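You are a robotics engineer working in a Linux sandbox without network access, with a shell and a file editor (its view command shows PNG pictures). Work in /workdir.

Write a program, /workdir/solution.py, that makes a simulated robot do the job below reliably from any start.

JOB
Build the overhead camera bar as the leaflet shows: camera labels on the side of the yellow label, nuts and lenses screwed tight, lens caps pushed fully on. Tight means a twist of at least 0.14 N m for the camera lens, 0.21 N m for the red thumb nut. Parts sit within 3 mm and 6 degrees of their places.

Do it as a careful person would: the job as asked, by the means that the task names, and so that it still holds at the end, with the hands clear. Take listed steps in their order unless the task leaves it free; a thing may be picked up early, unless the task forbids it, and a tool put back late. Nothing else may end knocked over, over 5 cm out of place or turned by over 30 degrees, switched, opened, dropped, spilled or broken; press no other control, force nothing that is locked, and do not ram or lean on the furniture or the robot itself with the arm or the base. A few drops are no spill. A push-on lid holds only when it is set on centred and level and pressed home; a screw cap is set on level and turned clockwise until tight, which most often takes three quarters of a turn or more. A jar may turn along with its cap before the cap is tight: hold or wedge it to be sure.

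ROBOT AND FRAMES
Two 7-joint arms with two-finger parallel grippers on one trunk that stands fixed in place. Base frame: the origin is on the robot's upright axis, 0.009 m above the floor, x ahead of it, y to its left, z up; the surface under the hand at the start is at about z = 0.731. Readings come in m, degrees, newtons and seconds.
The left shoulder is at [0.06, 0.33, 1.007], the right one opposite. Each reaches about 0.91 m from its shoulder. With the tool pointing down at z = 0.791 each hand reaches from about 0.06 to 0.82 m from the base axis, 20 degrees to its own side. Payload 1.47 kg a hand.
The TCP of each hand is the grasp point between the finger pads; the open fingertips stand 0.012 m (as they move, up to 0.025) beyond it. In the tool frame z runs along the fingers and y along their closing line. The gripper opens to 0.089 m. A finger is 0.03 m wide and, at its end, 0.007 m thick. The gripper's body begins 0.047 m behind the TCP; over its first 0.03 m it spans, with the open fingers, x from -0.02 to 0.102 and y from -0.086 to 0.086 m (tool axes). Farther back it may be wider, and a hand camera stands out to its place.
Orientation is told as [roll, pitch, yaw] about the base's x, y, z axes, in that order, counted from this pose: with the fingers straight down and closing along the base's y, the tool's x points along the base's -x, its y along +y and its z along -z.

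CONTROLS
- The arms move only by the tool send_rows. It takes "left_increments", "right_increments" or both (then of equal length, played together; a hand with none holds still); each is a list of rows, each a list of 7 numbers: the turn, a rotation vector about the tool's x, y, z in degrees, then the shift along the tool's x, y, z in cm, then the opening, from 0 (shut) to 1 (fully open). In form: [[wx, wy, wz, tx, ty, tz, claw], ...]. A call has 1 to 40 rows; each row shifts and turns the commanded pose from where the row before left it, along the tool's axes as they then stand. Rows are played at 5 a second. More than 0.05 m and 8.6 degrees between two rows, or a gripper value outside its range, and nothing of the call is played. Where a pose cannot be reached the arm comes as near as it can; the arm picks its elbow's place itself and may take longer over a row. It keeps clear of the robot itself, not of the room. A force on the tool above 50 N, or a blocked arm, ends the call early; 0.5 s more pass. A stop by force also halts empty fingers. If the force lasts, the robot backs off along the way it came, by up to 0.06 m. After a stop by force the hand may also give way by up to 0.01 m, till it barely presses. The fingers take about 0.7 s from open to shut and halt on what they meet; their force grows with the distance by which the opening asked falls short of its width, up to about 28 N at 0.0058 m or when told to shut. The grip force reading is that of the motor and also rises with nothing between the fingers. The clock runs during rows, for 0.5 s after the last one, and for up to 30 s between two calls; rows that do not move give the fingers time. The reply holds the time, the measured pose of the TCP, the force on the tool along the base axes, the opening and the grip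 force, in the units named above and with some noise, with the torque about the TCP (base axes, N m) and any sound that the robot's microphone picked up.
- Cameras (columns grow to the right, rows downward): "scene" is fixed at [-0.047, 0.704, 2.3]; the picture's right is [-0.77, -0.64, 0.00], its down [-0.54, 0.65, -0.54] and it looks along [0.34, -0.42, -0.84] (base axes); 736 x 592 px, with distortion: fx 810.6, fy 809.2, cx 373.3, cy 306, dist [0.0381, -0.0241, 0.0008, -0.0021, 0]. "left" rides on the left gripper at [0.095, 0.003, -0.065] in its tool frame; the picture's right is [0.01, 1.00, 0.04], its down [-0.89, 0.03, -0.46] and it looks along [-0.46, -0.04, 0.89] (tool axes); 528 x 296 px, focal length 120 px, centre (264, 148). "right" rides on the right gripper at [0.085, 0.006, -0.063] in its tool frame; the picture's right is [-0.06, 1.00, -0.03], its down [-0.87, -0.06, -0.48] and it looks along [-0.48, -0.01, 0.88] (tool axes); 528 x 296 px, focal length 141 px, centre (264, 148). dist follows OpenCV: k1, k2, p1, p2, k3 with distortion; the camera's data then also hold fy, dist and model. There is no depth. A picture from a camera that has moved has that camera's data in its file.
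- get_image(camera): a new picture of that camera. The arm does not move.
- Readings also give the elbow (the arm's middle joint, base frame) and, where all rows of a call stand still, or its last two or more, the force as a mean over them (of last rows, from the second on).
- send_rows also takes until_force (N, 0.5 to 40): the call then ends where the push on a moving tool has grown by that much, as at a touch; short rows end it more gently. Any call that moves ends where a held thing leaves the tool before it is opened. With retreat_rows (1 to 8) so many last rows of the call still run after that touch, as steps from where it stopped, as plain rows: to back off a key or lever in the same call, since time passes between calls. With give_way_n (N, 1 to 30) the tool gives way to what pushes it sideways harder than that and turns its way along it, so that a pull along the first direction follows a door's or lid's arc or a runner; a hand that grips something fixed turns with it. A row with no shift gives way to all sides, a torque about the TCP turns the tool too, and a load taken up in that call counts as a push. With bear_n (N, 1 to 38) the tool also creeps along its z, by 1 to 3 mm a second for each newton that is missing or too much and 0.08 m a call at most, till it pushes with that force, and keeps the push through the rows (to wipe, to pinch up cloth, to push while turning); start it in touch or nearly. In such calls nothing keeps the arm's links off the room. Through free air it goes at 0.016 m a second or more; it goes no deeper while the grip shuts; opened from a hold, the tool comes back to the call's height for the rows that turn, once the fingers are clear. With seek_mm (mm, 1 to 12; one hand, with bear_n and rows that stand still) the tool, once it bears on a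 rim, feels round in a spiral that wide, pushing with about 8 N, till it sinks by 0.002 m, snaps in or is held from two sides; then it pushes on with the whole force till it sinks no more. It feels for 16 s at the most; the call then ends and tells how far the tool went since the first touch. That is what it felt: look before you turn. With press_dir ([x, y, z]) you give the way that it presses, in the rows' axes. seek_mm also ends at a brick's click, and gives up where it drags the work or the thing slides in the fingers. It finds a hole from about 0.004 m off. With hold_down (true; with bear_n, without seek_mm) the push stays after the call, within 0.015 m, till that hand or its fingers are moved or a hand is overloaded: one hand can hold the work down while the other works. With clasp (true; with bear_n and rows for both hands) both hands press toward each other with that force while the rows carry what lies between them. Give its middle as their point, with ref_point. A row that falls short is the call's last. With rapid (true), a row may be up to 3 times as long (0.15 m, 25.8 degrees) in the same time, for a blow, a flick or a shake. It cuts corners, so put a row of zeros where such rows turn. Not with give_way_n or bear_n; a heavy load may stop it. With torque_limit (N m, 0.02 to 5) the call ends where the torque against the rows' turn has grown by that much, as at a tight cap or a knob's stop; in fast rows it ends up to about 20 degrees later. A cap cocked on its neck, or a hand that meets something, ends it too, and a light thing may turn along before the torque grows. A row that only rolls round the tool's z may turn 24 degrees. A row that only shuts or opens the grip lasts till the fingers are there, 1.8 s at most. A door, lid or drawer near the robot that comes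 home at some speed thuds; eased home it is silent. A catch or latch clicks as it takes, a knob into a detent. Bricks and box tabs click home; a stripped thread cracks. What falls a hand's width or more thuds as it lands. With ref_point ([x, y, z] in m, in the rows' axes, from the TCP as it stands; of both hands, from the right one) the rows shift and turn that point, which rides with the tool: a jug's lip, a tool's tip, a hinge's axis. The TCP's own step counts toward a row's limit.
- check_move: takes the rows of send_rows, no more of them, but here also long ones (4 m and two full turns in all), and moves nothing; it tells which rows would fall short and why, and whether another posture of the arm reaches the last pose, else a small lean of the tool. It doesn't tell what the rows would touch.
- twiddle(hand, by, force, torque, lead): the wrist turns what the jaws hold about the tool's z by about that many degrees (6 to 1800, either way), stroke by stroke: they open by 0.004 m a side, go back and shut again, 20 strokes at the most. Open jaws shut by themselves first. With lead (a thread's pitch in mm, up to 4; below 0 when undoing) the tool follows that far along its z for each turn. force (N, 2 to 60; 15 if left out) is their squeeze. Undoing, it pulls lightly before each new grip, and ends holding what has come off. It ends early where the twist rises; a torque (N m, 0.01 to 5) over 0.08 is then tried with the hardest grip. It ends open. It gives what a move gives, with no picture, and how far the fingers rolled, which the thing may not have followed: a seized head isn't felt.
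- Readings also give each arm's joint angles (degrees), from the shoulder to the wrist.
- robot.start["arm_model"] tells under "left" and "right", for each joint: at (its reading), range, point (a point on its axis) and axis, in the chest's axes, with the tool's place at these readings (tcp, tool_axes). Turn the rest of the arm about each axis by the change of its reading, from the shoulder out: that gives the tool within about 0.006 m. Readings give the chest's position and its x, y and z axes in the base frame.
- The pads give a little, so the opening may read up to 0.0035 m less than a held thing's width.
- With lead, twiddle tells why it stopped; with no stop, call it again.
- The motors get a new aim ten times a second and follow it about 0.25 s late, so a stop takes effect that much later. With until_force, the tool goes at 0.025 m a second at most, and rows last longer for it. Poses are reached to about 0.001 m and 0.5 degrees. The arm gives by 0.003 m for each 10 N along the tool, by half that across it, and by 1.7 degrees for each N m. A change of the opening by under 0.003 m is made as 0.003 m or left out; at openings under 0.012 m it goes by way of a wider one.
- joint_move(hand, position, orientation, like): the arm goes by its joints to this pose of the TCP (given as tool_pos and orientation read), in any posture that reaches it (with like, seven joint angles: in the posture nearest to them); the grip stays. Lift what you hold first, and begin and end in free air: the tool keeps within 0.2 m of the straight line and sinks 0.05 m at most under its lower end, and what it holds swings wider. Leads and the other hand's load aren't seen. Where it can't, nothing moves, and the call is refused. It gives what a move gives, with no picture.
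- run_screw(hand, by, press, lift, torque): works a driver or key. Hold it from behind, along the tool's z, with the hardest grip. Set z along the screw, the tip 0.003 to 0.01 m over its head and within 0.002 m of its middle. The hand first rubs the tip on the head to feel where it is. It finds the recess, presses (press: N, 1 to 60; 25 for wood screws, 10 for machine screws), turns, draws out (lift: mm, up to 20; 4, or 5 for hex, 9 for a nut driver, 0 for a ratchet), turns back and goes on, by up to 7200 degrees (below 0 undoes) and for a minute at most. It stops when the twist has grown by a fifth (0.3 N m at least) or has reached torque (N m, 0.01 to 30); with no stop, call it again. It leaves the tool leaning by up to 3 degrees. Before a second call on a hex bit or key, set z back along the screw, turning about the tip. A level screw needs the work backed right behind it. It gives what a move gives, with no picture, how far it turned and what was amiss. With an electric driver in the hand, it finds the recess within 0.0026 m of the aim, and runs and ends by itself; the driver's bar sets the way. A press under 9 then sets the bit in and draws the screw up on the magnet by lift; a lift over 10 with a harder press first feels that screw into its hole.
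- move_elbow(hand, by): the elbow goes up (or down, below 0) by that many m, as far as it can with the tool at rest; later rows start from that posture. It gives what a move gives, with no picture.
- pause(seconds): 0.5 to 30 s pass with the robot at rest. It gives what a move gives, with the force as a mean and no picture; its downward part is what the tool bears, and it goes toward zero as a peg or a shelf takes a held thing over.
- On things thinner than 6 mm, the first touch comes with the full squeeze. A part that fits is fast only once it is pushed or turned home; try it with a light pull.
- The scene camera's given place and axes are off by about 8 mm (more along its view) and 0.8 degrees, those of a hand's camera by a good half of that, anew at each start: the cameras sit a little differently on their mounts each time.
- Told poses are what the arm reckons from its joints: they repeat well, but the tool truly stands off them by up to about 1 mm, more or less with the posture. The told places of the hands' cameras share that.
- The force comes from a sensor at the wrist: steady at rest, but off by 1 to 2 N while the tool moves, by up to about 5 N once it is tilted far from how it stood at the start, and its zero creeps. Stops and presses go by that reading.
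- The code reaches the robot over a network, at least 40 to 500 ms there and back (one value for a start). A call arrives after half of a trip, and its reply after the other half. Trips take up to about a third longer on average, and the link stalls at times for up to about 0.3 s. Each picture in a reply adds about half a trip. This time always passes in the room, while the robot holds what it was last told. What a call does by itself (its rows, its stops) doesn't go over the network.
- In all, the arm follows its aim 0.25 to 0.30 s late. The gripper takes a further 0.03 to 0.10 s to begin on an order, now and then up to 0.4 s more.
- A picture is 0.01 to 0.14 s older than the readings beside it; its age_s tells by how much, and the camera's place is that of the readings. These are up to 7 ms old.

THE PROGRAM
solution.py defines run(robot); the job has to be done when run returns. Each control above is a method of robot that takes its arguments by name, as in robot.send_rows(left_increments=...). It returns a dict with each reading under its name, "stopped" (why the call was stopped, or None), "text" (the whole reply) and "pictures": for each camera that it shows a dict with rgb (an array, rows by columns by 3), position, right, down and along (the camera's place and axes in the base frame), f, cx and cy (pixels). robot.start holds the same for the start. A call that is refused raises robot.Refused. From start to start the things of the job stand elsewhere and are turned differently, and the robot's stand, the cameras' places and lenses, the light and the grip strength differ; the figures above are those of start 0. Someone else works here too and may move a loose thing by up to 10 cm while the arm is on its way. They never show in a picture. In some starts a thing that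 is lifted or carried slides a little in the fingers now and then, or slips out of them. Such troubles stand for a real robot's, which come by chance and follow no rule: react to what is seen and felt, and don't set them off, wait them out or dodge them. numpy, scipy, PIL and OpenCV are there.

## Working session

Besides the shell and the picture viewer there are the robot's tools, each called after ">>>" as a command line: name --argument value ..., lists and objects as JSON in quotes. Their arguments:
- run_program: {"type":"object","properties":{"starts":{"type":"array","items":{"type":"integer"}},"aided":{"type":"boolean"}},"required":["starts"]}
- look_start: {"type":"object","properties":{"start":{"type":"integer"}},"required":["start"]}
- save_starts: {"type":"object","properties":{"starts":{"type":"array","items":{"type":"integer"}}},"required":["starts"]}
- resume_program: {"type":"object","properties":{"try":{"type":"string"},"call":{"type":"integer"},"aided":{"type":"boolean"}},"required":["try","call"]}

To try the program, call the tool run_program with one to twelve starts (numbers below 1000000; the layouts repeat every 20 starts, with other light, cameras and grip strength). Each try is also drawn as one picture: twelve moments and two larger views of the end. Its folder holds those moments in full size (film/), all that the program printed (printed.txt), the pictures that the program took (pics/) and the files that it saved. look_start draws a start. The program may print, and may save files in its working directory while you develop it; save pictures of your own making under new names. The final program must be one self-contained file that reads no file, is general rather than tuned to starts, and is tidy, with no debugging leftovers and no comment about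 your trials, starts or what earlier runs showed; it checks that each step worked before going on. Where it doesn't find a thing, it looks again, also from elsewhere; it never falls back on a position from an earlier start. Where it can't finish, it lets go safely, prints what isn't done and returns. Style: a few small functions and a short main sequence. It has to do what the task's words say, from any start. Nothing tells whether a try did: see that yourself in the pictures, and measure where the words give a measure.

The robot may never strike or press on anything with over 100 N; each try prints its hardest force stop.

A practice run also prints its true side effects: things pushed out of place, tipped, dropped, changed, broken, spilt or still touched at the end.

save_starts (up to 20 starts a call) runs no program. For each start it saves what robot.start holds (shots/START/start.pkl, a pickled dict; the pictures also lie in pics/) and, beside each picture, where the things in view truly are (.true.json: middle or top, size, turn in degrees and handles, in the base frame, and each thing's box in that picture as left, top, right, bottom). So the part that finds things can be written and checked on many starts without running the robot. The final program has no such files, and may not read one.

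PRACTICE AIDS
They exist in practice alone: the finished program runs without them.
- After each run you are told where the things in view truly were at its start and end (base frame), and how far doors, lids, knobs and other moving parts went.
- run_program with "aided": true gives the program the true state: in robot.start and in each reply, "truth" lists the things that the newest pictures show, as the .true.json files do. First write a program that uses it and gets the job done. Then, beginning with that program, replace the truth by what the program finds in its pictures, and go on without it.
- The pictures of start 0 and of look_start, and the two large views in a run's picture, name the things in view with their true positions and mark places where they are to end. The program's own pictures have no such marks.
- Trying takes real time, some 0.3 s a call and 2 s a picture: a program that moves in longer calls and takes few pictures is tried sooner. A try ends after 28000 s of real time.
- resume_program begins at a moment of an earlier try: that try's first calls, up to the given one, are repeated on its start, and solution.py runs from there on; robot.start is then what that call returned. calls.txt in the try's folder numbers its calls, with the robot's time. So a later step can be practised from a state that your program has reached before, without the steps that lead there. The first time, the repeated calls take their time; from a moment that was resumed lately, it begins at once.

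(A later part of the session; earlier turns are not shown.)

```bash
cd /workdir && ls && wc -l src/* dev/*.py && cat build.sh
```

```text
__pycache__
build.sh
dev
pics
runs
shots
solution.py
src
start0
tmp
    92 src/a_core.py
   133 src/b_arm.py
   208 src/c_shapes.py
   186 src/d_view.py
   156 src/e_find.py
   185 src/f_bench.py
   105 src/g_plan.py
   114 src/h_handle.py
    89 src/z_main.py
    66 dev/base.py
    17 dev/e1.py
    10 dev/e10.py
    15 dev/e11.py
    25 dev/e12.py
    20 dev/e13.py
    24 dev/e14.py
    41 dev/e2.py
    15 dev/e3.py
    24 dev/e4.py
    20 dev/e5.py
    18 dev/e6.py
    10 dev/e7.py
    12 dev/e8.py
    16 dev/e9.py
    67 dev/log.py
    38 dev/mech.py
    36 dev/mock.py
    13 dev/mont.py
    97 dev/off.py
     5 dev/show.py
     9 dev/sub.py
     7 dev/t1.py
     9 dev/t10.py
    10 dev/t11.py
     9 dev/t12.py
    15 dev/t13.py
    44 dev/t14.py
    10 dev/t2.py
     2 dev/t3.py
    27 dev/t4.py
    13 dev/t5.py
    16 dev/t6.py
    21 dev/t7.py
    14 dev/t8.py
    17 dev/t9.py
  2080 total
#!/bin/bash
# build.sh [extra files...]: concatenates src into solution.py
cd /workdir
if [ $# -gt 0 ]; then cat src/[a-y]_*.py "$@" > solution.py; else cat src/*.py > solution.py; fi
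python3 -m py_compile solution.py && wc -l solution.py
```

```bash
cd /workdir && cat src/a_core.py src/b_arm.py src/c_shapes.py
```

```text
"""Builds the overhead camera bar: cameras, spacers, plate, nuts, lenses, ring lights, caps.

Lengths are in metres and angles in degrees; a pose is a 4 x 4 matrix in the base frame.
"""
import contextlib
import itertools
from dataclasses import dataclass, replace
from functools import cache, cached_property

import cv2
import numpy as np
from scipy import ndimage
from scipy.spatial.transform import Rotation

MM = 0.001
X, Y, Z = np.eye(3)
LEVEL = X + Y
norm = np.linalg.norm


class Trouble(Exception):
    """A step did not go as planned."""


# ---------------------------------------------------------------- poses

def shift(x=0.0, y=0.0, z=0.0):
    pose = np.eye(4)
    pose[:3, 3] = x, y, z
    return pose


def turn(x=0.0, y=0.0, z=0.0):
    pose = np.eye(4)
    pose[:3, :3] = cv2.Rodrigues(np.radians([x, y, z]))[0]
    return pose


def inv(pose):
    return np.linalg.inv(pose)


def apply(pose, points):
    return np.asarray(points) @ pose[:3, :3].T + pose[:3, 3]


def unit(v):
    return v / np.maximum(norm(v, axis=-1, keepdims=True), 1e-12)


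def wrap(angle, period=360):
    return (angle + period / 2) % period - period / 2


def heading(v):
    return np.degrees(np.arctan2(v[1], v[0]))


def angle_about(axis, a, b):
    return np.degrees(np.arctan2(axis @ np.cross(a, b), a @ b))


def turn_between(a, b):
    """The rotation vector, in a's axes, that turns pose a into pose b."""
    return Rotation.from_matrix(a[:3, :3].T @ b[:3, :3]).as_rotvec(degrees=True)


def at_height(pose, z):
    return shift(z=z - pose[2, 3]) @ pose


def tool_pose(point, yaw, lean=0.0):
    """Fingers down and the hand camera towards yaw; a lean tips the fingers that way."""
    return shift(*point) @ turn(z=yaw) @ turn(x=180) @ turn(y=lean)


def way(start, goal, step, spin=0.0, eased=False):
    """Poses on the straight line to the goal, turning by spin about the upright on the way."""
    rest = turn_between(turn(z=spin) @ start, goal)
    line = goal[:3, 3] - start[:3, 3]
    count = int(max(norm(line) / step, (abs(spin) + norm(rest)) / 8.4)) + 1
    strides = [0.5] + [1] * (count - 1) + [0.4, 0.1] if eased else [1] * count
    return [shift(*start[:3, 3] + line * t) @ turn(z=spin * t) @ shift(*-start[:3, 3]) @ start @ turn(*rest * t)
            for t in np.cumsum(strides) / count]


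def camera_pose(picture):
    pose = shift(*picture["position"])
    pose[:3, :3] = Rotation.from_matrix(np.c_[picture["right"], picture["down"], picture["along"]]).as_matrix()
    return pose


# ---------------------------------------------------------------- arms

FULL_OPENING = 0.089
WRIST_DROP, WRIST_OFFSET = 0.247, 0.076
UPPER_ARM, FOREARM = 0.2977, 0.3512
UPPER_ARM_BEND, FOREARM_BEND = 10.16, 12.75


def finger_length(opening):
    """How far the fingertips stand beyond the TCP; they swing out on links as they close."""
    return np.sqrt(0.055 ** 2 - (opening / 2 - 0.009) ** 2) - 0.0297


class Arm:
    def __init__(self, robot, name):
        self.robot, self.name = robot, name
        self.side = 1 if name == "left" else -1
        self.reply = robot.start
        self.shoulder = np.add(robot.start["chest position"], robot.start["arm_model"][name]["point"][0])
        self.aim = self.pose
        self.claw, self.held = 1.0, None
        self.mount = inv(self.pose) @ camera_pose(robot.get_image(camera=name)["pictures"][name])
        self.mount_error, self.calibrated, self.white = np.eye(4), False, np.full(3, 180.0)

    def read(self, what):
        return np.array(self.reply[f"{self.name}_{what}"])

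    @property
    def pose(self):
        roll, pitch, yaw = self.read("orientation")
        return shift(*self.read("tool_pos")) @ turn(z=yaw) @ turn(y=pitch) @ turn(x=roll) @ turn(y=180)

    @property
    def holding(self):
        return bool(self.held) and self.read("opening") > 2 * self.held.extent(Y) - 6 * MM

    def joints(self, pose, spare=0.008, roll_limit=150):
        """The joint angles that reach a pose with the elbow up, or None."""
        along = pose[:3, 2]
        flange = pose[:3, 3] - WRIST_DROP * along - self.shoulder
        forearm = unit(flange * [1, 1, 0]) - 0.3 * Z
        for _ in range(5):
            offset = unit(forearm - (forearm @ along) * along)
            wrist = flange - WRIST_OFFSET * offset
            reach, out = norm(wrist), unit(wrist * [1, 1, 0])
            rise = np.arcsin(wrist[2] / reach)
            at_shoulder, at_wrist = (np.arccos(np.clip((a * a + reach ** 2 - b * b) / (2 * a * reach), -1, 1))
                                     for a, b in ((UPPER_ARM, FOREARM), (FOREARM, UPPER_ARM)))
            slope = rise - at_wrist - np.radians(FOREARM_BEND)
            forearm = np.cos(slope) * out + np.sin(slope) * Z
        hinge = unit(np.cross(forearm, along))
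        second = 90 - np.degrees(rise + at_shoulder) - UPPER_ARM_BEND
        angles = [-self.side * heading(out), second, 0.0, 90 - np.degrees(slope) - second,
                  -self.side * angle_about(forearm, np.cross(Z, out), hinge), angle_about(hinge, forearm, along),
                  self.side * angle_about(-along, offset, pose[:3, 0])]
        fits = (0.2 < reach < UPPER_ARM + FOREARM - spare and wrist[0] > 0.05
                and norm((flange + self.shoulder)[:2]) > 0.26
                and abs(angles[4]) < 130 and 15 < angles[5] < 150 and abs(angles[6]) < roll_limit)
        return angles if fits else None

    def bearing(self, pose):
        return heading(pose[:3, 3] - WRIST_DROP * pose[:3, 2] - self.shoulder)

    def yaw(self, pose):
        """The yaw of a tool pose, counted on as the wrist would have to turn."""
        return self.bearing(pose) + wrap(heading(pose[:3, 1]) + 90 - self.bearing(pose))

    def drawn_in(self, pose):
        """An upright pose near the shoulder, in the same direction and as high."""
        spot = self.shoulder + 0.42 * turn(z=self.bearing(pose))[:3, 0]
        return at_height(tool_pose(spot, self.yaw(pose)), pose[2, 3])

    def call(self, control, **arguments):
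        """Works a control of the robot; returns why it stopped early, if it did."""
        try:
            self.reply = getattr(self.robot, control)(**arguments)
        except self.robot.Refused as refusal:
            raise Trouble(f"{control} was refused: {refusal}") from refusal
        self.aim = self.pose
        return self.reply["stopped"]

    def play(self, poses, **options):
        """Sends the tool through the poses, one row each."""
        for first in range(0, len(poses), 40):
            chain = [self.aim] + poses[first:first + 40]
            rows = [[*turn_between(a, b).tolist(), *(100 * (inv(a) @ b)[:3, 3]).tolist(), self.claw]
                    for a, b in zip(chain, chain[1:])]
            if stopped := self.call("send_rows", **{self.name + "_increments": rows}, **options):
                return stopped
            if norm(chain[-1][:3, 3] - self.aim[:3, 3]) > 0.012 and first + 40 >= len(poses):
                return "the arm fell short"
            if "bear_n" not in options:
                self.aim = chain[-1]
        return None

    def way(self, start, goal, step=0.03):
        return way(start, goal, step, self.yaw(goal) - self.yaw(start), eased=True)

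    def move(self, goal, step=0.03):
        """A move through free air."""
        if stopped := self.play(self.way(self.aim, goal, step)):
            raise Trouble(stopped)

    def lower(self, height, step, force):
        """Goes straight down to a height unless something pushes back; returns how far short it stopped."""
        start = self.aim
        if self.play(way(start, at_height(start, height), step), until_force=force):
            self.aim = at_height(start, self.pose[2, 3])
        return self.aim[2, 3] - height

    def wiggle(self, radius):
        """Rubs round in a small spiral while pressing down lightly."""
        self.play([shift(*radius * np.sin(np.pi * k / 18) * turn(z=60 * k)[:2, 0], -1.3 * MM) @ self.aim
                   for k in range(19)])

    def swing(self, goal):
        """A move by the joints, which also sets the elbow upright again."""
        angles = Rotation.from_matrix((goal @ turn(y=180))[:3, :3]).as_euler("xyz", degrees=True)
        if not (posture := self.joints(goal, spare=0.0, roll_limit=180)):
            raise Trouble("a pose is out of reach")
        if stopped := self.call("joint_move", hand=self.name, position=goal[:3, 3].tolist(),
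                                orientation=angles.tolist(), like=np.array(posture).tolist()):
            raise Trouble(stopped)
        self.aim = goal

    def set_opening(self, opening):
        self.claw = float(np.clip(opening / FULL_OPENING, 0, 1))
        self.play([self.aim])

    def look(self):
        return View(self, self.robot.get_image(camera=self.name)["pictures"][self.name], self.read("opening"))


# ---------------------------------------------------------------- shapes

@dataclass
class Solid:
    """An upright box with round corners, or a cylinder; one without a colour is a hole."""
    centre: np.ndarray
    half: np.ndarray
    corner: float
    colour: tuple

    @cached_property
    def outline(self):
        """Points round its foot, and the direction of the outline at each."""
        angles = (np.arange(65) + 0.5) * np.pi / 32
        rim = np.c_[np.cos(angles), np.sin(angles)]
        rim = np.sign(rim) * (self.half[:2] - self.corner) + rim * self.corner
        along = np.r_[0, np.cumsum(norm(np.diff(rim, axis=0), axis=1))]
        stops = np.linspace(0, along[-1], 4 * int(3 + along[-1] / 0.01), endpoint=False)
        points, ahead = (np.stack([np.interp(at, along, rim[:, 0]), np.interp(at, along, rim[:, 1]), 0 * at], 1)
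                         for at in (stops, stops + 1e-4))
        return points + self.centre - self.half * Z, unit(ahead - points)

    def faces(self):
        """Points on its faces, and at each the outward normal times the area that it stands for."""
        foot, direction = (values[::2] for values in self.outline)
        height = 2 * self.half * Z
        side = np.cross(direction, height / 3) * norm(foot[1] - foot[0])
        grid = np.mgrid[-4:5, -4:5, 0:1].reshape(3, -1).T * self.half / 4.5 + self.centre
        grid = grid[self.distance(grid) < 0]
        top = 0 * grid + Z * self.half[0] * self.half[1] / 4.5 ** 2
        return (np.vstack([grid + height / 2, grid - height / 2] + [foot + height * k / 6 for k in (1, 3, 5)]),
                np.vstack([top, -top] + [side] * 3))

    def edges(self, eye):
        """Points on the edges that may show from the eye, and the edges' directions."""
        foot, direction = self.outline
        height = 2 * self.half * Z
        if height[2] < 2 * MM:
            return foot + height, direction
        points, directions = [foot, foot + height], [direction, direction]
        if self.colour and self.distance(eye * LEVEL + self.centre * Z) > MM:
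            bearing = wrap(heading((foot - eye).T) - heading(self.centre - eye))
            rungs = np.linspace(0, 1, int(2 + height[2] / 0.0025))[1:-1, None]
            points += [foot[bearing.argmin()] + rungs * height, foot[bearing.argmax()] + rungs * height]
            directions += [Z + 0 * rungs] * 2
        return np.vstack(points), np.vstack(directions)

    def distance(self, points):
        beyond = np.abs(points - self.centre) - self.half
        inset = beyond[..., :2] + self.corner
        across = norm(np.maximum(inset, 0), axis=-1) + np.minimum(inset.max(-1), 0) - self.corner
        return np.maximum(across, beyond[..., 2])

    def hides(self, points, eye):
        """Whether it stands between each point and the eye."""
        start, ray, half = points - self.centre, eye - points + 1e-9, self.half - 0.3 * MM
        is_round = self.corner >= self.half[0]
        half[:2] -= 0 if is_round else 0.3 * self.corner
        ends = np.sort([(-half - start) / ray, (half - start) / ray], axis=0)
        enter, leave = np.maximum(ends[0].max(-1), 0), np.minimum(ends[1].min(-1), 1)
        if is_round:
            length = (ray[..., :2] ** 2).sum(-1)
            nearest = -(start[..., :2] * ray[..., :2]).sum(-1) / length
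            chord = np.sqrt(np.maximum(nearest ** 2 + (half[0] ** 2 - (start[..., :2] ** 2).sum(-1)) / length, 0))
            enter, leave = np.maximum(enter, nearest - chord), np.minimum(leave, nearest + chord)
        return enter < leave


def box(colour, length, width, low, high, corner=0.0, x=0.0, y=0.0):
    """A solid from measures in millimetres."""
    return Solid(np.array([x, y, (low + high) / 2]) * MM, np.array([length, width, high - low]) * MM / 2,
                 corner * MM, colour)


def disc(colour, diameter, low, high, x=0.0, y=0.0):
    return box(colour, diameter, diameter, low, high, diameter / 2, x, y)


class Shape:
    def __init__(self, *solids):
        self.solids = solids
        self.bodies = [solid for solid in solids if solid.colour and solid.half[:2].min() > 2 * MM]
        low = np.min([solid.centre - solid.half for solid in self.bodies], axis=0)
        high = np.max([solid.centre + solid.half for solid in self.bodies], axis=0)
        self.bounds = Solid((low + high) / 2, (high - low) / 2, 0.0, HOLE)

    @cached_property
    def skin(self):
        """The points of the faces that lie open, their weighted normals and their colours."""
        faces = [(*solid.faces(), solid.colour) for solid in self.solids if solid.colour]
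        points, normals, colours = map(np.vstack, zip(*(np.broadcast_arrays(*face) for face in faces)))
        bare = np.all([solid.distance(points + unit(normals) * (1e-4 if solid.colour else -1e-4)) > 0
                       for solid in self.solids], axis=0)
        return points[bare], normals[bare], colours[bare]


# Colours are shares of the table's own; sizes are nominal, and their common scale is measured.
HOLE, PALE, DARK, BLUE = None, (0.95, 0.97, 1.04), (0.3, 0.3, 0.34), (0.2, 0.36, 0.7)
YELLOW, RED, ORANGE = (1.0, 0.8, 0.28), (0.56, 0.19, 0.14), (0.97, 0.51, 0.23)
POCKETS, STUDS = (-125, 0, 125), (-62.5, 62.5)
SHAPES = {
    "bar": Shape(box(PALE, 350, 56, 0, 20, 3), box(YELLOW, 110, 2, 4, 18, y=-27.3),
                 *(box(HOLE, 42.5, 42.5, 14, 20, x=x) for x in POCKETS), *(disc(PALE, 6, 20, 71.5, x) for x in STUDS)),
    "plate": Shape(box(DARK, 310, 46, 0, 5, 5), *(disc(HOLE, 34, 0, 5, x) for x in POCKETS),
                   *(disc(HOLE, 7, 0, 5, x) for x in STUDS)),
    "camera": Shape(box(BLUE, 40, 40, 0, 36, 2.5), box(PALE, 33, 2, 12, 31, y=-19.3), box(DARK, 13, 2, 17, 23, y=19.3),
                    disc(DARK, 32, 36, 44), disc(HOLE, 27.5, 38, 44)),
    "cap": Shape(disc(ORANGE, 38, 0, 12), disc(HOLE, 33.2, 0, 9)),
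    "nut": Shape(disc(RED, 27, 5, 17), disc(RED, 16, 0, 5), disc(HOLE, 7, 0, 17)),
    "lens": Shape(disc(PALE, 25.4, 0, 4), disc(DARK, 32, 4, 38), disc(PALE, 32.4, 20, 22.5), disc(DARK, 30.5, 38, 40)),
    "ring light": Shape(disc(PALE, 54, 0, 14), disc(HOLE, 33.2, 0, 14),
                        *(disc(DARK, 3.6, 13, 14.2, *22 * turn(z=30 * k)[:2, 0]) for k in range(12))),
    "spacer": Shape(disc(PALE, 17.6, 0, 30), disc(HOLE, 7, 0, 30)),
    "leaflet": Shape(box(PALE, 360, 410, -1, 0, x=180)),
    "leaflet stand": Shape(box(PALE, 400, 420, -200, 5, x=195)),
    "plate rest": Shape(*(box(PALE, 30, 70, -11, 0, x=x) for x in (-65, 65))),
}


@cache
def hand_shape(gap):
    """The gripper in its tool frame, with each finger so many millimetres from the middle."""
    tip = finger_length(2 * gap * MM) / MM
    fingers = [solid for side in (1, -1) for solid in (
        box(DARK, 31, 8, tip - 25, tip, y=side * (gap + 4)), box(DARK, 32, 14, tip - 50, tip - 25, y=side * (gap + 7)),
        box(DARK, 36, 24, -50, tip - 45, y=side * (gap + 18)))]
    return Shape(*fingers, box(DARK, 40, 2 * gap + 86, -80, -47), box(PALE, 76, 110, -160, -62))


@cache
def hand_points(gap):
    """Points all over the gripper, its plug and camera, and the wrist."""
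    rest = Shape(box(DARK, 26, 38, -122, -77, x=-45), box(DARK, 40, 34, -110, -58, x=90), disc(PALE, 110, -240, -150))
    return np.vstack([hand_shape(gap).skin[0][::2], rest.skin[0][::2]])


@dataclass(eq=False)
class Thing:
    kind: str
    pose: np.ndarray
    scale: float = 1.0
    score: float = 0.0

    @cached_property
    def shape(self):
        return SHAPES[self.kind]

    @property
    def frame(self):
        """From the measures of its shape to the base frame."""
        return self.pose @ np.diag([self.scale] * 3 + [1])

    @property
    def centre(self):
        return apply(self.frame, self.shape.bounds.centre)

    @property
    def foot(self):
        return self.centre[2] - self.extent(Z)

    @property
    def upright(self):
        return self.pose[2, 2] > 0.5

    @property
    def lying(self):
        return abs(self.pose[2, 2]) < 0.5

    def extent(self, direction):
        """How far it reaches from its centre along one of its axes, given in the base frame."""
        return self.scale * self.shape.bounds.half[np.abs(direction @ self.pose[:3, :3]).argmax()]

    def moved(self, pose):
        copy = Thing(self.kind, pose, self.scale)
        copy.shape = self.shape
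        return copy

    def turned(self, rotation, floor):
        """A copy, turned about its own centre and axes, that rests on the floor."""
        copy = self.moved(self.pose @ rotation)
        return self.moved(shift(*self.centre * LEVEL + (floor + copy.extent(Z)) * Z - copy.centre) @ copy.pose)

    def distance(self, points):
        """How near the nearest point comes to it, up to 0.1 m."""
        local = apply(inv(self.frame), np.atleast_2d(points))
        local = local[self.shape.bounds.distance(local) < 0.1]
        return min(solid.distance(local).min() for solid in self.shape.bodies) * self.scale if len(local) else 0.1

    def hides(self, points, eye):
        back = inv(self.frame)
        points, eye = apply(back, points), apply(back, eye)
        hidden = self.shape.bounds.hides(points, eye)
        if hidden.any():
            hidden[hidden] = np.any([solid.hides(points[hidden], eye) for solid in self.shape.bodies], axis=0)
        return hidden

    def top_view(self):
        """The points of it that show from above, the area that each stands for, and their colours."""
        points, normals, colours = self.shape.skin
        points = apply(self.frame, points)
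        return points, np.maximum(normals @ self.pose[2, :3], 0) * ~self.hides(points, 10 * Z), colours

    def edges(self, eye):
        """Points and directions, in its own measures, of the edges that may show from the eye."""
        eye = apply(inv(self.frame), eye)
        return map(np.vstack, zip(*(solid.edges(eye) for solid in self.shape.solids)))
```

```bash
cd /workdir && cat src/d_view.py src/e_find.py
```

```text
# ---------------------------------------------------------------- measuring in pictures

TABLE_GUESS = 0.74
CORNERS = np.array(list(itertools.product((-1, 1), repeat=3)))


def sample(image, pixels):
    flat = np.float32(pixels).reshape(len(pixels), -1, 2)
    values = cv2.remap(image, flat, None, cv2.INTER_LINEAR, borderMode=cv2.BORDER_REPLICATE)
    return values.reshape(pixels.shape[:-1] + image.shape[2:])


def likeness(seen, colour):
    """How alike two colours are, from 0 to 1; a shadow counts for less than a change of hue."""
    gap = np.log((seen + 0.1) / np.add(colour, 0.1))
    return np.exp(-(gap.mean(-1) / 0.7) ** 2 - gap.var(-1) / 0.25 ** 2)


class View:
    """A picture from a hand camera."""

    def __init__(self, arm, picture, opening):
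        self.arm, self.told = arm, camera_pose(picture)
        self.tool = self.told @ inv(arm.mount)
        self.focal, self.middle = picture["f"], np.array([picture["cx"], picture["cy"]]) - 0.5
        self.rgb = cv2.GaussianBlur(np.float32(picture["rgb"]), (0, 0), 0.7)
        hand = np.zeros(self.rgb.shape[:2], np.uint8)
        for solid in hand_shape(round(opening / 2 / MM)).solids:
            pixels = self.project(apply(self.tool, solid.centre + CORNERS * solid.half))
            cv2.fillConvexPoly(hand, cv2.convexHull(np.int32(pixels.round())), 1)
        self.clear = ndimage.binary_erosion(hand == 0, iterations=2 if arm.calibrated else 8)
        tabletop = np.mgrid[0.38:0.77:0.01, -0.4:0.4:0.01, 0:1].reshape(3, -1).T + TABLE_GUESS * Z
        tabletop = tabletop[self.shows(tabletop) & (norm(tabletop - self.eye, axis=1) < 0.4)]
        if len(tabletop) > 300:
            arm.white = np.percentile(sample(self.rgb, self.project(tabletop)), 65, axis=0)
        self.white = np.float32(arm.white)

    @property
    def pose(self):
        return self.told @ self.arm.mount_error

    @property
    def eye(self):
        return self.pose[:3, 3]

    def project(self, points):
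        local = apply(inv(self.pose), points)
        return local[..., :2] / np.maximum(local[..., 2:], 5 * MM) * self.focal + self.middle

    def colours(self, points):
        return sample(self.rgb, self.project(points)) / self.white

    def shows(self, points, things=()):
        """Whether each point is in the picture, and behind neither the gripper nor the things."""
        pixels = np.clip(self.project(points).round(), 0, np.array(self.clear.shape[::-1]) - 1).astype(int)
        shown = self.clear[pixels[..., 1], pixels[..., 0]]
        for thing in things:
            shown[shown] = ~thing.hides(points[shown], self.eye)
        return shown

    def blockers(self, thing, others):
        """The thing itself and those of the others that may stand before it."""
        sight = np.linspace(thing.centre, self.eye, 20)
        return {thing} | {other for other in others if norm(sight - other.centre, axis=1).min()
                          < norm(thing.shape.bounds.half) + norm(other.shape.bounds.half)}

    def compare(self, thing, others):
        """The area in pixels over which a thing has its proper colours, and the area that it should show."""
        points, normals, colours = thing.shape.skin
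        points, normals = apply(thing.frame, points), normals @ thing.pose[:3, :3].T
        areas = (normals * (self.eye - points)).sum(1) * self.focal ** 2 / norm(self.eye - points, axis=1) ** 3
        shown = areas > 0
        shown[shown] = self.shows(points[shown], self.blockers(thing, others))
        lit = colours * (0.55 + 0.45 * np.maximum(unit(normals)[:, 2:], 0))
        return areas * shown @ likeness(self.colours(points), lit), areas @ shown

    def contrast(self, pixels, normals):
        """The change of colour across each pixel, as a share of the brightness there."""
        ahead, behind = sample(self.rgb, pixels + 0.7 * normals), sample(self.rgb, pixels - 0.7 * normals)
        return norm(ahead - behind, axis=-1), norm(ahead + behind, axis=-1) / 2 + 40

    def edges(self, thing, others=()):
        """The points of a thing's edges that should show, their pixels and their normals in the picture."""
        points, directions = thing.edges(self.eye)
        shown = self.shows(apply(thing.frame, points), self.blockers(thing, others))
        points, directions = points[shown], directions[shown]
        pixels = self.project(apply(thing.frame, points))
        along = unit(self.project(apply(thing.frame, points + 1e-4 * directions)) - pixels)
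        return points, pixels, along[:, ::-1] * [1, -1]

    def match(self, thing, others=(), slack=0):
        """Finds a thing's edges, which may lie some pixels (slack) from where they are expected."""
        points, pixels, normals = self.edges(thing, others)
        if len(points) < 20:
            return None
        if slack:
            shifts = np.mgrid[-slack:slack + 1, -slack:slack + 1].reshape(2, -1).T
            change, level = self.contrast(pixels[:, None] + shifts, normals[:, None])
            pixels = pixels + shifts[np.tanh(change / level / 0.2).mean(0).argmax()]
        steps = np.arange(-2.5, 2.6, 0.25)
        change, level = self.contrast(pixels[:, None] + steps[:, None] * normals[:, None], normals[:, None])
        change /= level.mean(1, keepdims=True)
        peaks = (change == ndimage.maximum_filter1d(change, 3)) & (np.abs(steps) < 2.5)
        best = (change * peaks * np.exp(-steps ** 2 / 6)).argmax(1)
        strength = (change * peaks)[np.arange(len(best)), best]
        crest = np.maximum(change - 0.7 * strength[:, None], 1e-9) * (np.abs(steps - steps[best, None]) < 1.3)
        offsets = crest @ steps / crest.sum(1)
        return Match(self, thing, points, pixels + offsets[:, None] * normals, normals, np.tanh(strength / 0.1) ** 2)


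@dataclass
class Match:
    """Where a view shows points of a thing's edges."""
    view: View
    thing: Thing
    points: np.ndarray
    pixels: np.ndarray
    normals: np.ndarray
    weights: np.ndarray

    def misses(self):
        return ((self.pixels - self.view.project(apply(self.thing.frame, self.points))) * self.normals).sum(1)

    def quality(self):
        return np.mean(self.weights * np.exp(-self.misses() ** 2))

    def slopes(self):
        """How the edges shift in the picture as the thing moves, as it grows, and as the camera moves."""
        world = apply(self.thing.frame, self.points)
        local = apply(inv(self.view.pose), world)
        pull = np.c_[self.normals, -(self.normals * local[:, :2]).sum(1) / local[:, 2]] * self.view.focal / local[:, 2:]
        push, lever = pull @ self.view.pose[:3, :3].T, world - self.thing.pose[:3, 3]
        return (np.c_[push, np.radians(np.cross(lever, push))], (push * lever).sum(1),
                -np.c_[pull, np.radians(np.cross(local, pull))])


def robust_step(slopes, matches, doubts, tolerance):
    """The change of the unknowns, each within about its doubt, that best removes the misses."""
    misses = np.concatenate([match.misses() for match in matches])
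    weights = np.concatenate([match.weights for match in matches]) / (1 + (misses / tolerance) ** 2) ** 2
    scaled = np.vstack(slopes) * doubts
    return doubts * np.linalg.solve(scaled.T * weights @ scaled + np.eye(len(doubts)), scaled.T * weights @ misses)


def nudged(pose, step):
    return shift(*pose[:3, 3] + step[:3]) @ turn(*step[3:]) @ shift(*-pose[:3, 3]) @ pose


FLAT, UP_AND_DOWN = np.array([[0.01, 0.01, 0, 0, 0, 5], [0, 0, 0.01, 0, 0, 0]])


def fit(thing, views, others=(), doubts=FLAT, slack=4):
    """Moves a thing to where the views show it; returns how well its edges then fit, from 0 to 1."""
    for search in (slack, 0, 0):
        matches = [match for view in views if (match := view.match(thing, others, search))]
        if not matches:
            return 0.0
        for tolerance in (2 + search, 1.5, 0.8, 0.8):
            step = robust_step([match.slopes()[0] for match in matches], matches, doubts, tolerance)
            thing.pose = nudged(thing.pose, step)
    return np.average([match.quality() for match in matches], weights=[len(match.points) for match in matches])


def adjust(things, views, arms):
    """Fits the things, their common size and the cameras' seats on the hands to all views at once."""
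    doubts = np.r_[0.05, ([0.005] * 3 + [0.5] * 3) * 2, np.tile(FLAT, len(things))]
    for search in (7, 3, 0, 0, 0):
        matches = [match for view in views for thing in things
                   if norm((thing.centre - view.eye)[:2]) < 0.25 and (match := view.match(thing, things, search))]
        for tolerance in (2 + search, 1.5 + search / 2, 1.5, 0.8):
            slopes = []
            for match in matches:
                block = np.zeros((len(match.points), len(doubts)))
                of_arm, of_thing = 1 + 6 * arms.index(match.view.arm), 13 + 6 * things.index(match.thing)
                block[:, of_thing:of_thing + 6], block[:, 0], block[:, of_arm:of_arm + 6] = match.slopes()
                slopes.append(block)
            step = robust_step(slopes, matches, doubts, tolerance)
            for arm, part in zip(arms, step[1:13].reshape(2, 6)):
                arm.mount_error = arm.mount_error @ shift(*part[:3]) @ turn(*part[3:])
            for thing, part in zip(things, step[13:].reshape(-1, 6)):
                thing.pose = nudged(thing.pose, part)
                thing.scale *= 1 + step[0]
    for arm in arms:
        arm.calibrated = True


# ---------------------------------------------------------------- finding things

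CELL = 0.002
UPRIGHT, LYING, FLIPPED = np.eye(4), turn(y=-90), turn(y=180)
QUARTERS = [turn(z=90 * k) for k in range(4)]
SQUARE = ("bar", "plate", "camera")


def best_views(views, thing, count):
    points = apply(thing.frame, thing.shape.skin[0][::7])
    worth = [view.shows(points) @ norm(points - view.eye, axis=1) ** -2 for view in views]
    return [views[k] for k in np.argsort(worth)[::-1][:count] if worth[k] > 0]


def judge(thing, views, others, doubts=FLAT, slack=3):
    """Fits a thing to the views and notes how well its edges and colours then agree with them, from 0 to 1."""
    edges = fit(thing, views[:4], others, doubts, slack)
    alike, area = np.sum([view.compare(thing, others) for view in views[:6]] + [(0, 1)], axis=0)
    thing.score = edges * alike / area
    return thing.score


def label_tint(thing, views, others):
    """How much warmer than its body a thing is where its label should be; middling if that side is unseen."""
    body, label = thing.shape.solids[:2]
    spots = list(itertools.product((-0.8, -0.7, -0.6, 0.6, 0.7, 0.8), [-1], (-0.5, 0, 0.5)))
    points = apply(thing.frame, label.centre + label.half * spots)
    tints, weights = [0.4 if thing.kind == "bar" else 0.65], [10.0]
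    for view in views:
        red, _, blue = np.log((view.colours(points) + 0.02) / body.colour).T
        facing = np.maximum(unit(points - view.eye) @ thing.pose[:3, 1] - 0.15, 0)
        tints.extend(red - blue)
        weights.extend(facing * view.shows(points, view.blockers(thing, others)) / norm(points - view.eye, axis=1) ** 2)
    return np.average(tints, weights=weights)


def best_way_round(thing, views, others, tumbled=False, slack=3):
    """Of the ways in which a thing can lie with about the same outline, the one that fits the views best."""
    views, floor = best_views(views, thing, 12), thing.foot
    turns = {"bar": QUARTERS[::2], "camera": QUARTERS}.get(thing.kind, [UPRIGHT])
    if tumbled and thing.kind == "camera":
        turns = [tip @ spin for spin in turns for tip in [UPRIGHT, FLIPPED] + [side @ LYING for side in turns]]
    elif thing.lying and thing.kind not in SQUARE:
        turns = [turn(*thing.pose[2, :3] * angle) for angle in range(0, 360, 45)]
    elif tumbled and thing.kind not in SQUARE + ("spacer",):
        turns = [UPRIGHT, FLIPPED]
    best = max((thing.turned(rotation, floor) for rotation in turns),
               key=lambda option: judge(option, views, others, slack=slack))
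    if thing.kind in ("bar", "camera"):
        options = [best.turned(spin, floor) for spin in QUARTERS[::2 if thing.kind == "bar" else 1]]
        best = max(options, key=lambda option: label_tint(option, views, others) + 0.1 * (option is options[0]))
        judge(best, views, others, slack=slack)
    return best


class Plan:
    """The table from above, put together from views, sharp for what lies at a given height."""

    def __init__(self, views, height, others=()):
        eyes = np.array([view.eye[:2] for view in views])
        (x0, y0), (x1, y1) = eyes.min(0) - 0.26, eyes.max(0) + 0.26
        self.points = np.mgrid[x0:x1:CELL, y0:y1:CELL, 0:1][..., 0].transpose(1, 2, 0) + height * Z
        screens = [other for other in others if other.kind == "leaflet"]
        total = np.full(self.points.shape[:2], 0.01)
        colours, grain = np.zeros(self.points.shape), np.zeros(total.shape, complex)
        for view, (row, column) in zip(views, np.int32((eyes - (x0, y0)) / CELL)):
            near = np.s_[max(row - 130, 0):row + 130, max(column - 130, 0):column + 130]
            points = self.points[near]
            weight = view.shows(points, screens) * (view.eye[2] - height) ** 6 / norm(points - view.eye, axis=-1) ** 8
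            seen = view.colours(points)
            ahead, aside = np.gradient(np.log(seen + 0.2), axis=(0, 1))
            squared = ((ahead + 1j * aside) ** 2).mean(-1)
            grain[near] += weight * squared / (np.abs(squared) + 0.05 ** 2)
            colours[near] += weight[..., None] * seen
            total[near] += weight
        # The grain tells how sharp an edge is and, by twice its angle, which way it runs.
        self.colours, self.grain = colours / total[..., None], ndimage.gaussian_filter(grain / total, 0.7)
        tint = np.log(ndimage.gaussian_filter(self.colours, (1, 1, 0)) + 0.02)
        self.bare = (tint.std(-1) < 0.04) & (np.abs(tint.mean(-1)) < 0.65) & (np.abs(self.grain) < 0.3)

    def table(self):
        """The cells that the large patches of bare table enclose."""
        patches = ndimage.label(ndimage.minimum_filter(self.bare, 7))[0]
        cells = np.argwhere((np.bincount(patches.ravel())[patches] * CELL ** 2 > 0.03) & (patches > 0))
        inside = np.zeros(patches.shape, np.uint8)
        return cv2.fillConvexPoly(inside, cv2.convexHull(np.int32(cells[:, ::-1])), 1) > 0 if len(cells) else True

    def free_spots(self):
        """Places with bare table all round them, those that are handiest for both arms first."""
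        free = (ndimage.uniform_filter(np.float32(self.bare), 60) > 0.97) & ndimage.minimum_filter(self.bare, 25)
        spots = self.points[::25, ::25][free[::25, ::25]]
        return sorted((spot for spot in spots if spot[0] > 0.32), key=lambda spot: norm(spot[:2] - (0.42, 0)))[:25]

    def mean_over(self, image, points, weights=1.0):
        """At each cell, the mean of the weighted image over the points, counted from that cell."""
        cells = np.int32(np.round(points[:, :2] / CELL))
        reach = np.abs(cells).max(0)
        kernel = np.zeros(2 * reach + 1, np.float32)
        np.add.at(kernel, tuple((cells + reach).T), weights / len(points))
        return cv2.filter2D(np.float32(image), -1, kernel, borderType=cv2.BORDER_CONSTANT)

    def candidates(self, model, yaws, others):
        """Copies of a model, which stands at the origin, in the places that look most like it."""
        points, directions = model.edges(10 * Z)
        points, directions = apply(model.frame, points), directions @ model.pose[:3, :3].T
        shown = ~model.hides(points, 10 * Z) & (np.abs(points[:, 2] - self.points[0, 0, 2]) < 0.012)
        points, grain = points[shown], -(directions[shown] @ [1, 1j, 0]) ** 2
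        skin, shares, colours = model.top_view()
        alike = likeness(self.colours, np.average(colours, axis=0, weights=shares))
        best, best_yaw = np.zeros(alike.shape), np.zeros(alike.shape)
        for yaw in yaws:
            outline, turned = apply(turn(z=yaw), points), grain * np.exp(2j * np.radians(yaw))
            score = (0.1 + self.mean_over(self.grain.real, outline, turned.real)
                     + self.mean_over(self.grain.imag, outline, turned.imag))
            if model.kind != "leaflet":
                score *= self.mean_over(alike, apply(turn(z=yaw), skin), shares / shares.mean())
            best, best_yaw = np.maximum(best, score), np.where(score > best, yaw, best_yaw)
        peaks = np.argwhere((best == ndimage.maximum_filter(best, 15)) & (best > 0.04) & self.table())
        for row, column in sorted(peaks, key=lambda cell: -best[tuple(cell)]):
            place = self.points[row, column]
            if all(other.distance(place + np.linspace(-0.02, 0.02, 9)[:, None] * Z) > 4 * MM for other in others):
                yield model.moved(shift(*place * LEVEL) @ turn(z=best_yaw[row, column]) @ model.pose)


def distinct(things, count):
    """So many of the best fitting things, no two of them in one place."""
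    kept = []
    for thing in sorted(things, key=lambda option: -option.score):
        if all(norm(thing.centre - other.centre) > 0.018 for other in kept):
            kept.append(thing)
    return kept[:count]


def find(model, count, views, others, tumbled=False, slack=3):
    """So many things that are most like a model, which rests upright at the origin as they should."""
    rests = [LYING] if model.kind == "lens" else [UPRIGHT]
    if tumbled and model.kind not in SQUARE:
        rests = [UPRIGHT, LYING]
    guesses = []
    for rest in (model.turned(rotation, model.pose[2, 3]) for rotation in rests):
        yaws = range(0, 180, 2) if rest.extent(X) > 0.1 else range(0, 180 if rest.lying else 90, 15)
        skin, shares, _ = rest.top_view()
        height = rest.centre[2] if rest.lying else np.average(skin[:, 2], weights=shares)
        guesses += itertools.islice(Plan(views, height, others).candidates(rest, yaws, others), count + 2)
    return distinct([best_way_round(guess, views, others, tumbled, slack) for guess in guesses], count)


def find_leaflet(views, table, others):
    model = Thing("leaflet", shift(z=table) @ turn(y=-62))
    guesses = (guess for guess in Plan(views, table).candidates(model, range(-24, 25), [])
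               if guess.pose[0, 3] > 0.68 and all(other.distance(guess.pose[:3, 3]) > 0.015 for other in others))
    options = [Thing("leaflet", guess.pose @ shift(y=aside), scale) for guess in itertools.islice(guesses, 4)
               for aside in (-0.02, 0, 0.02) for scale in (0.95, 1, 1.05)]
    return max(options, key=lambda option: fit(option, best_views(views, option, 6), slack=2))
```

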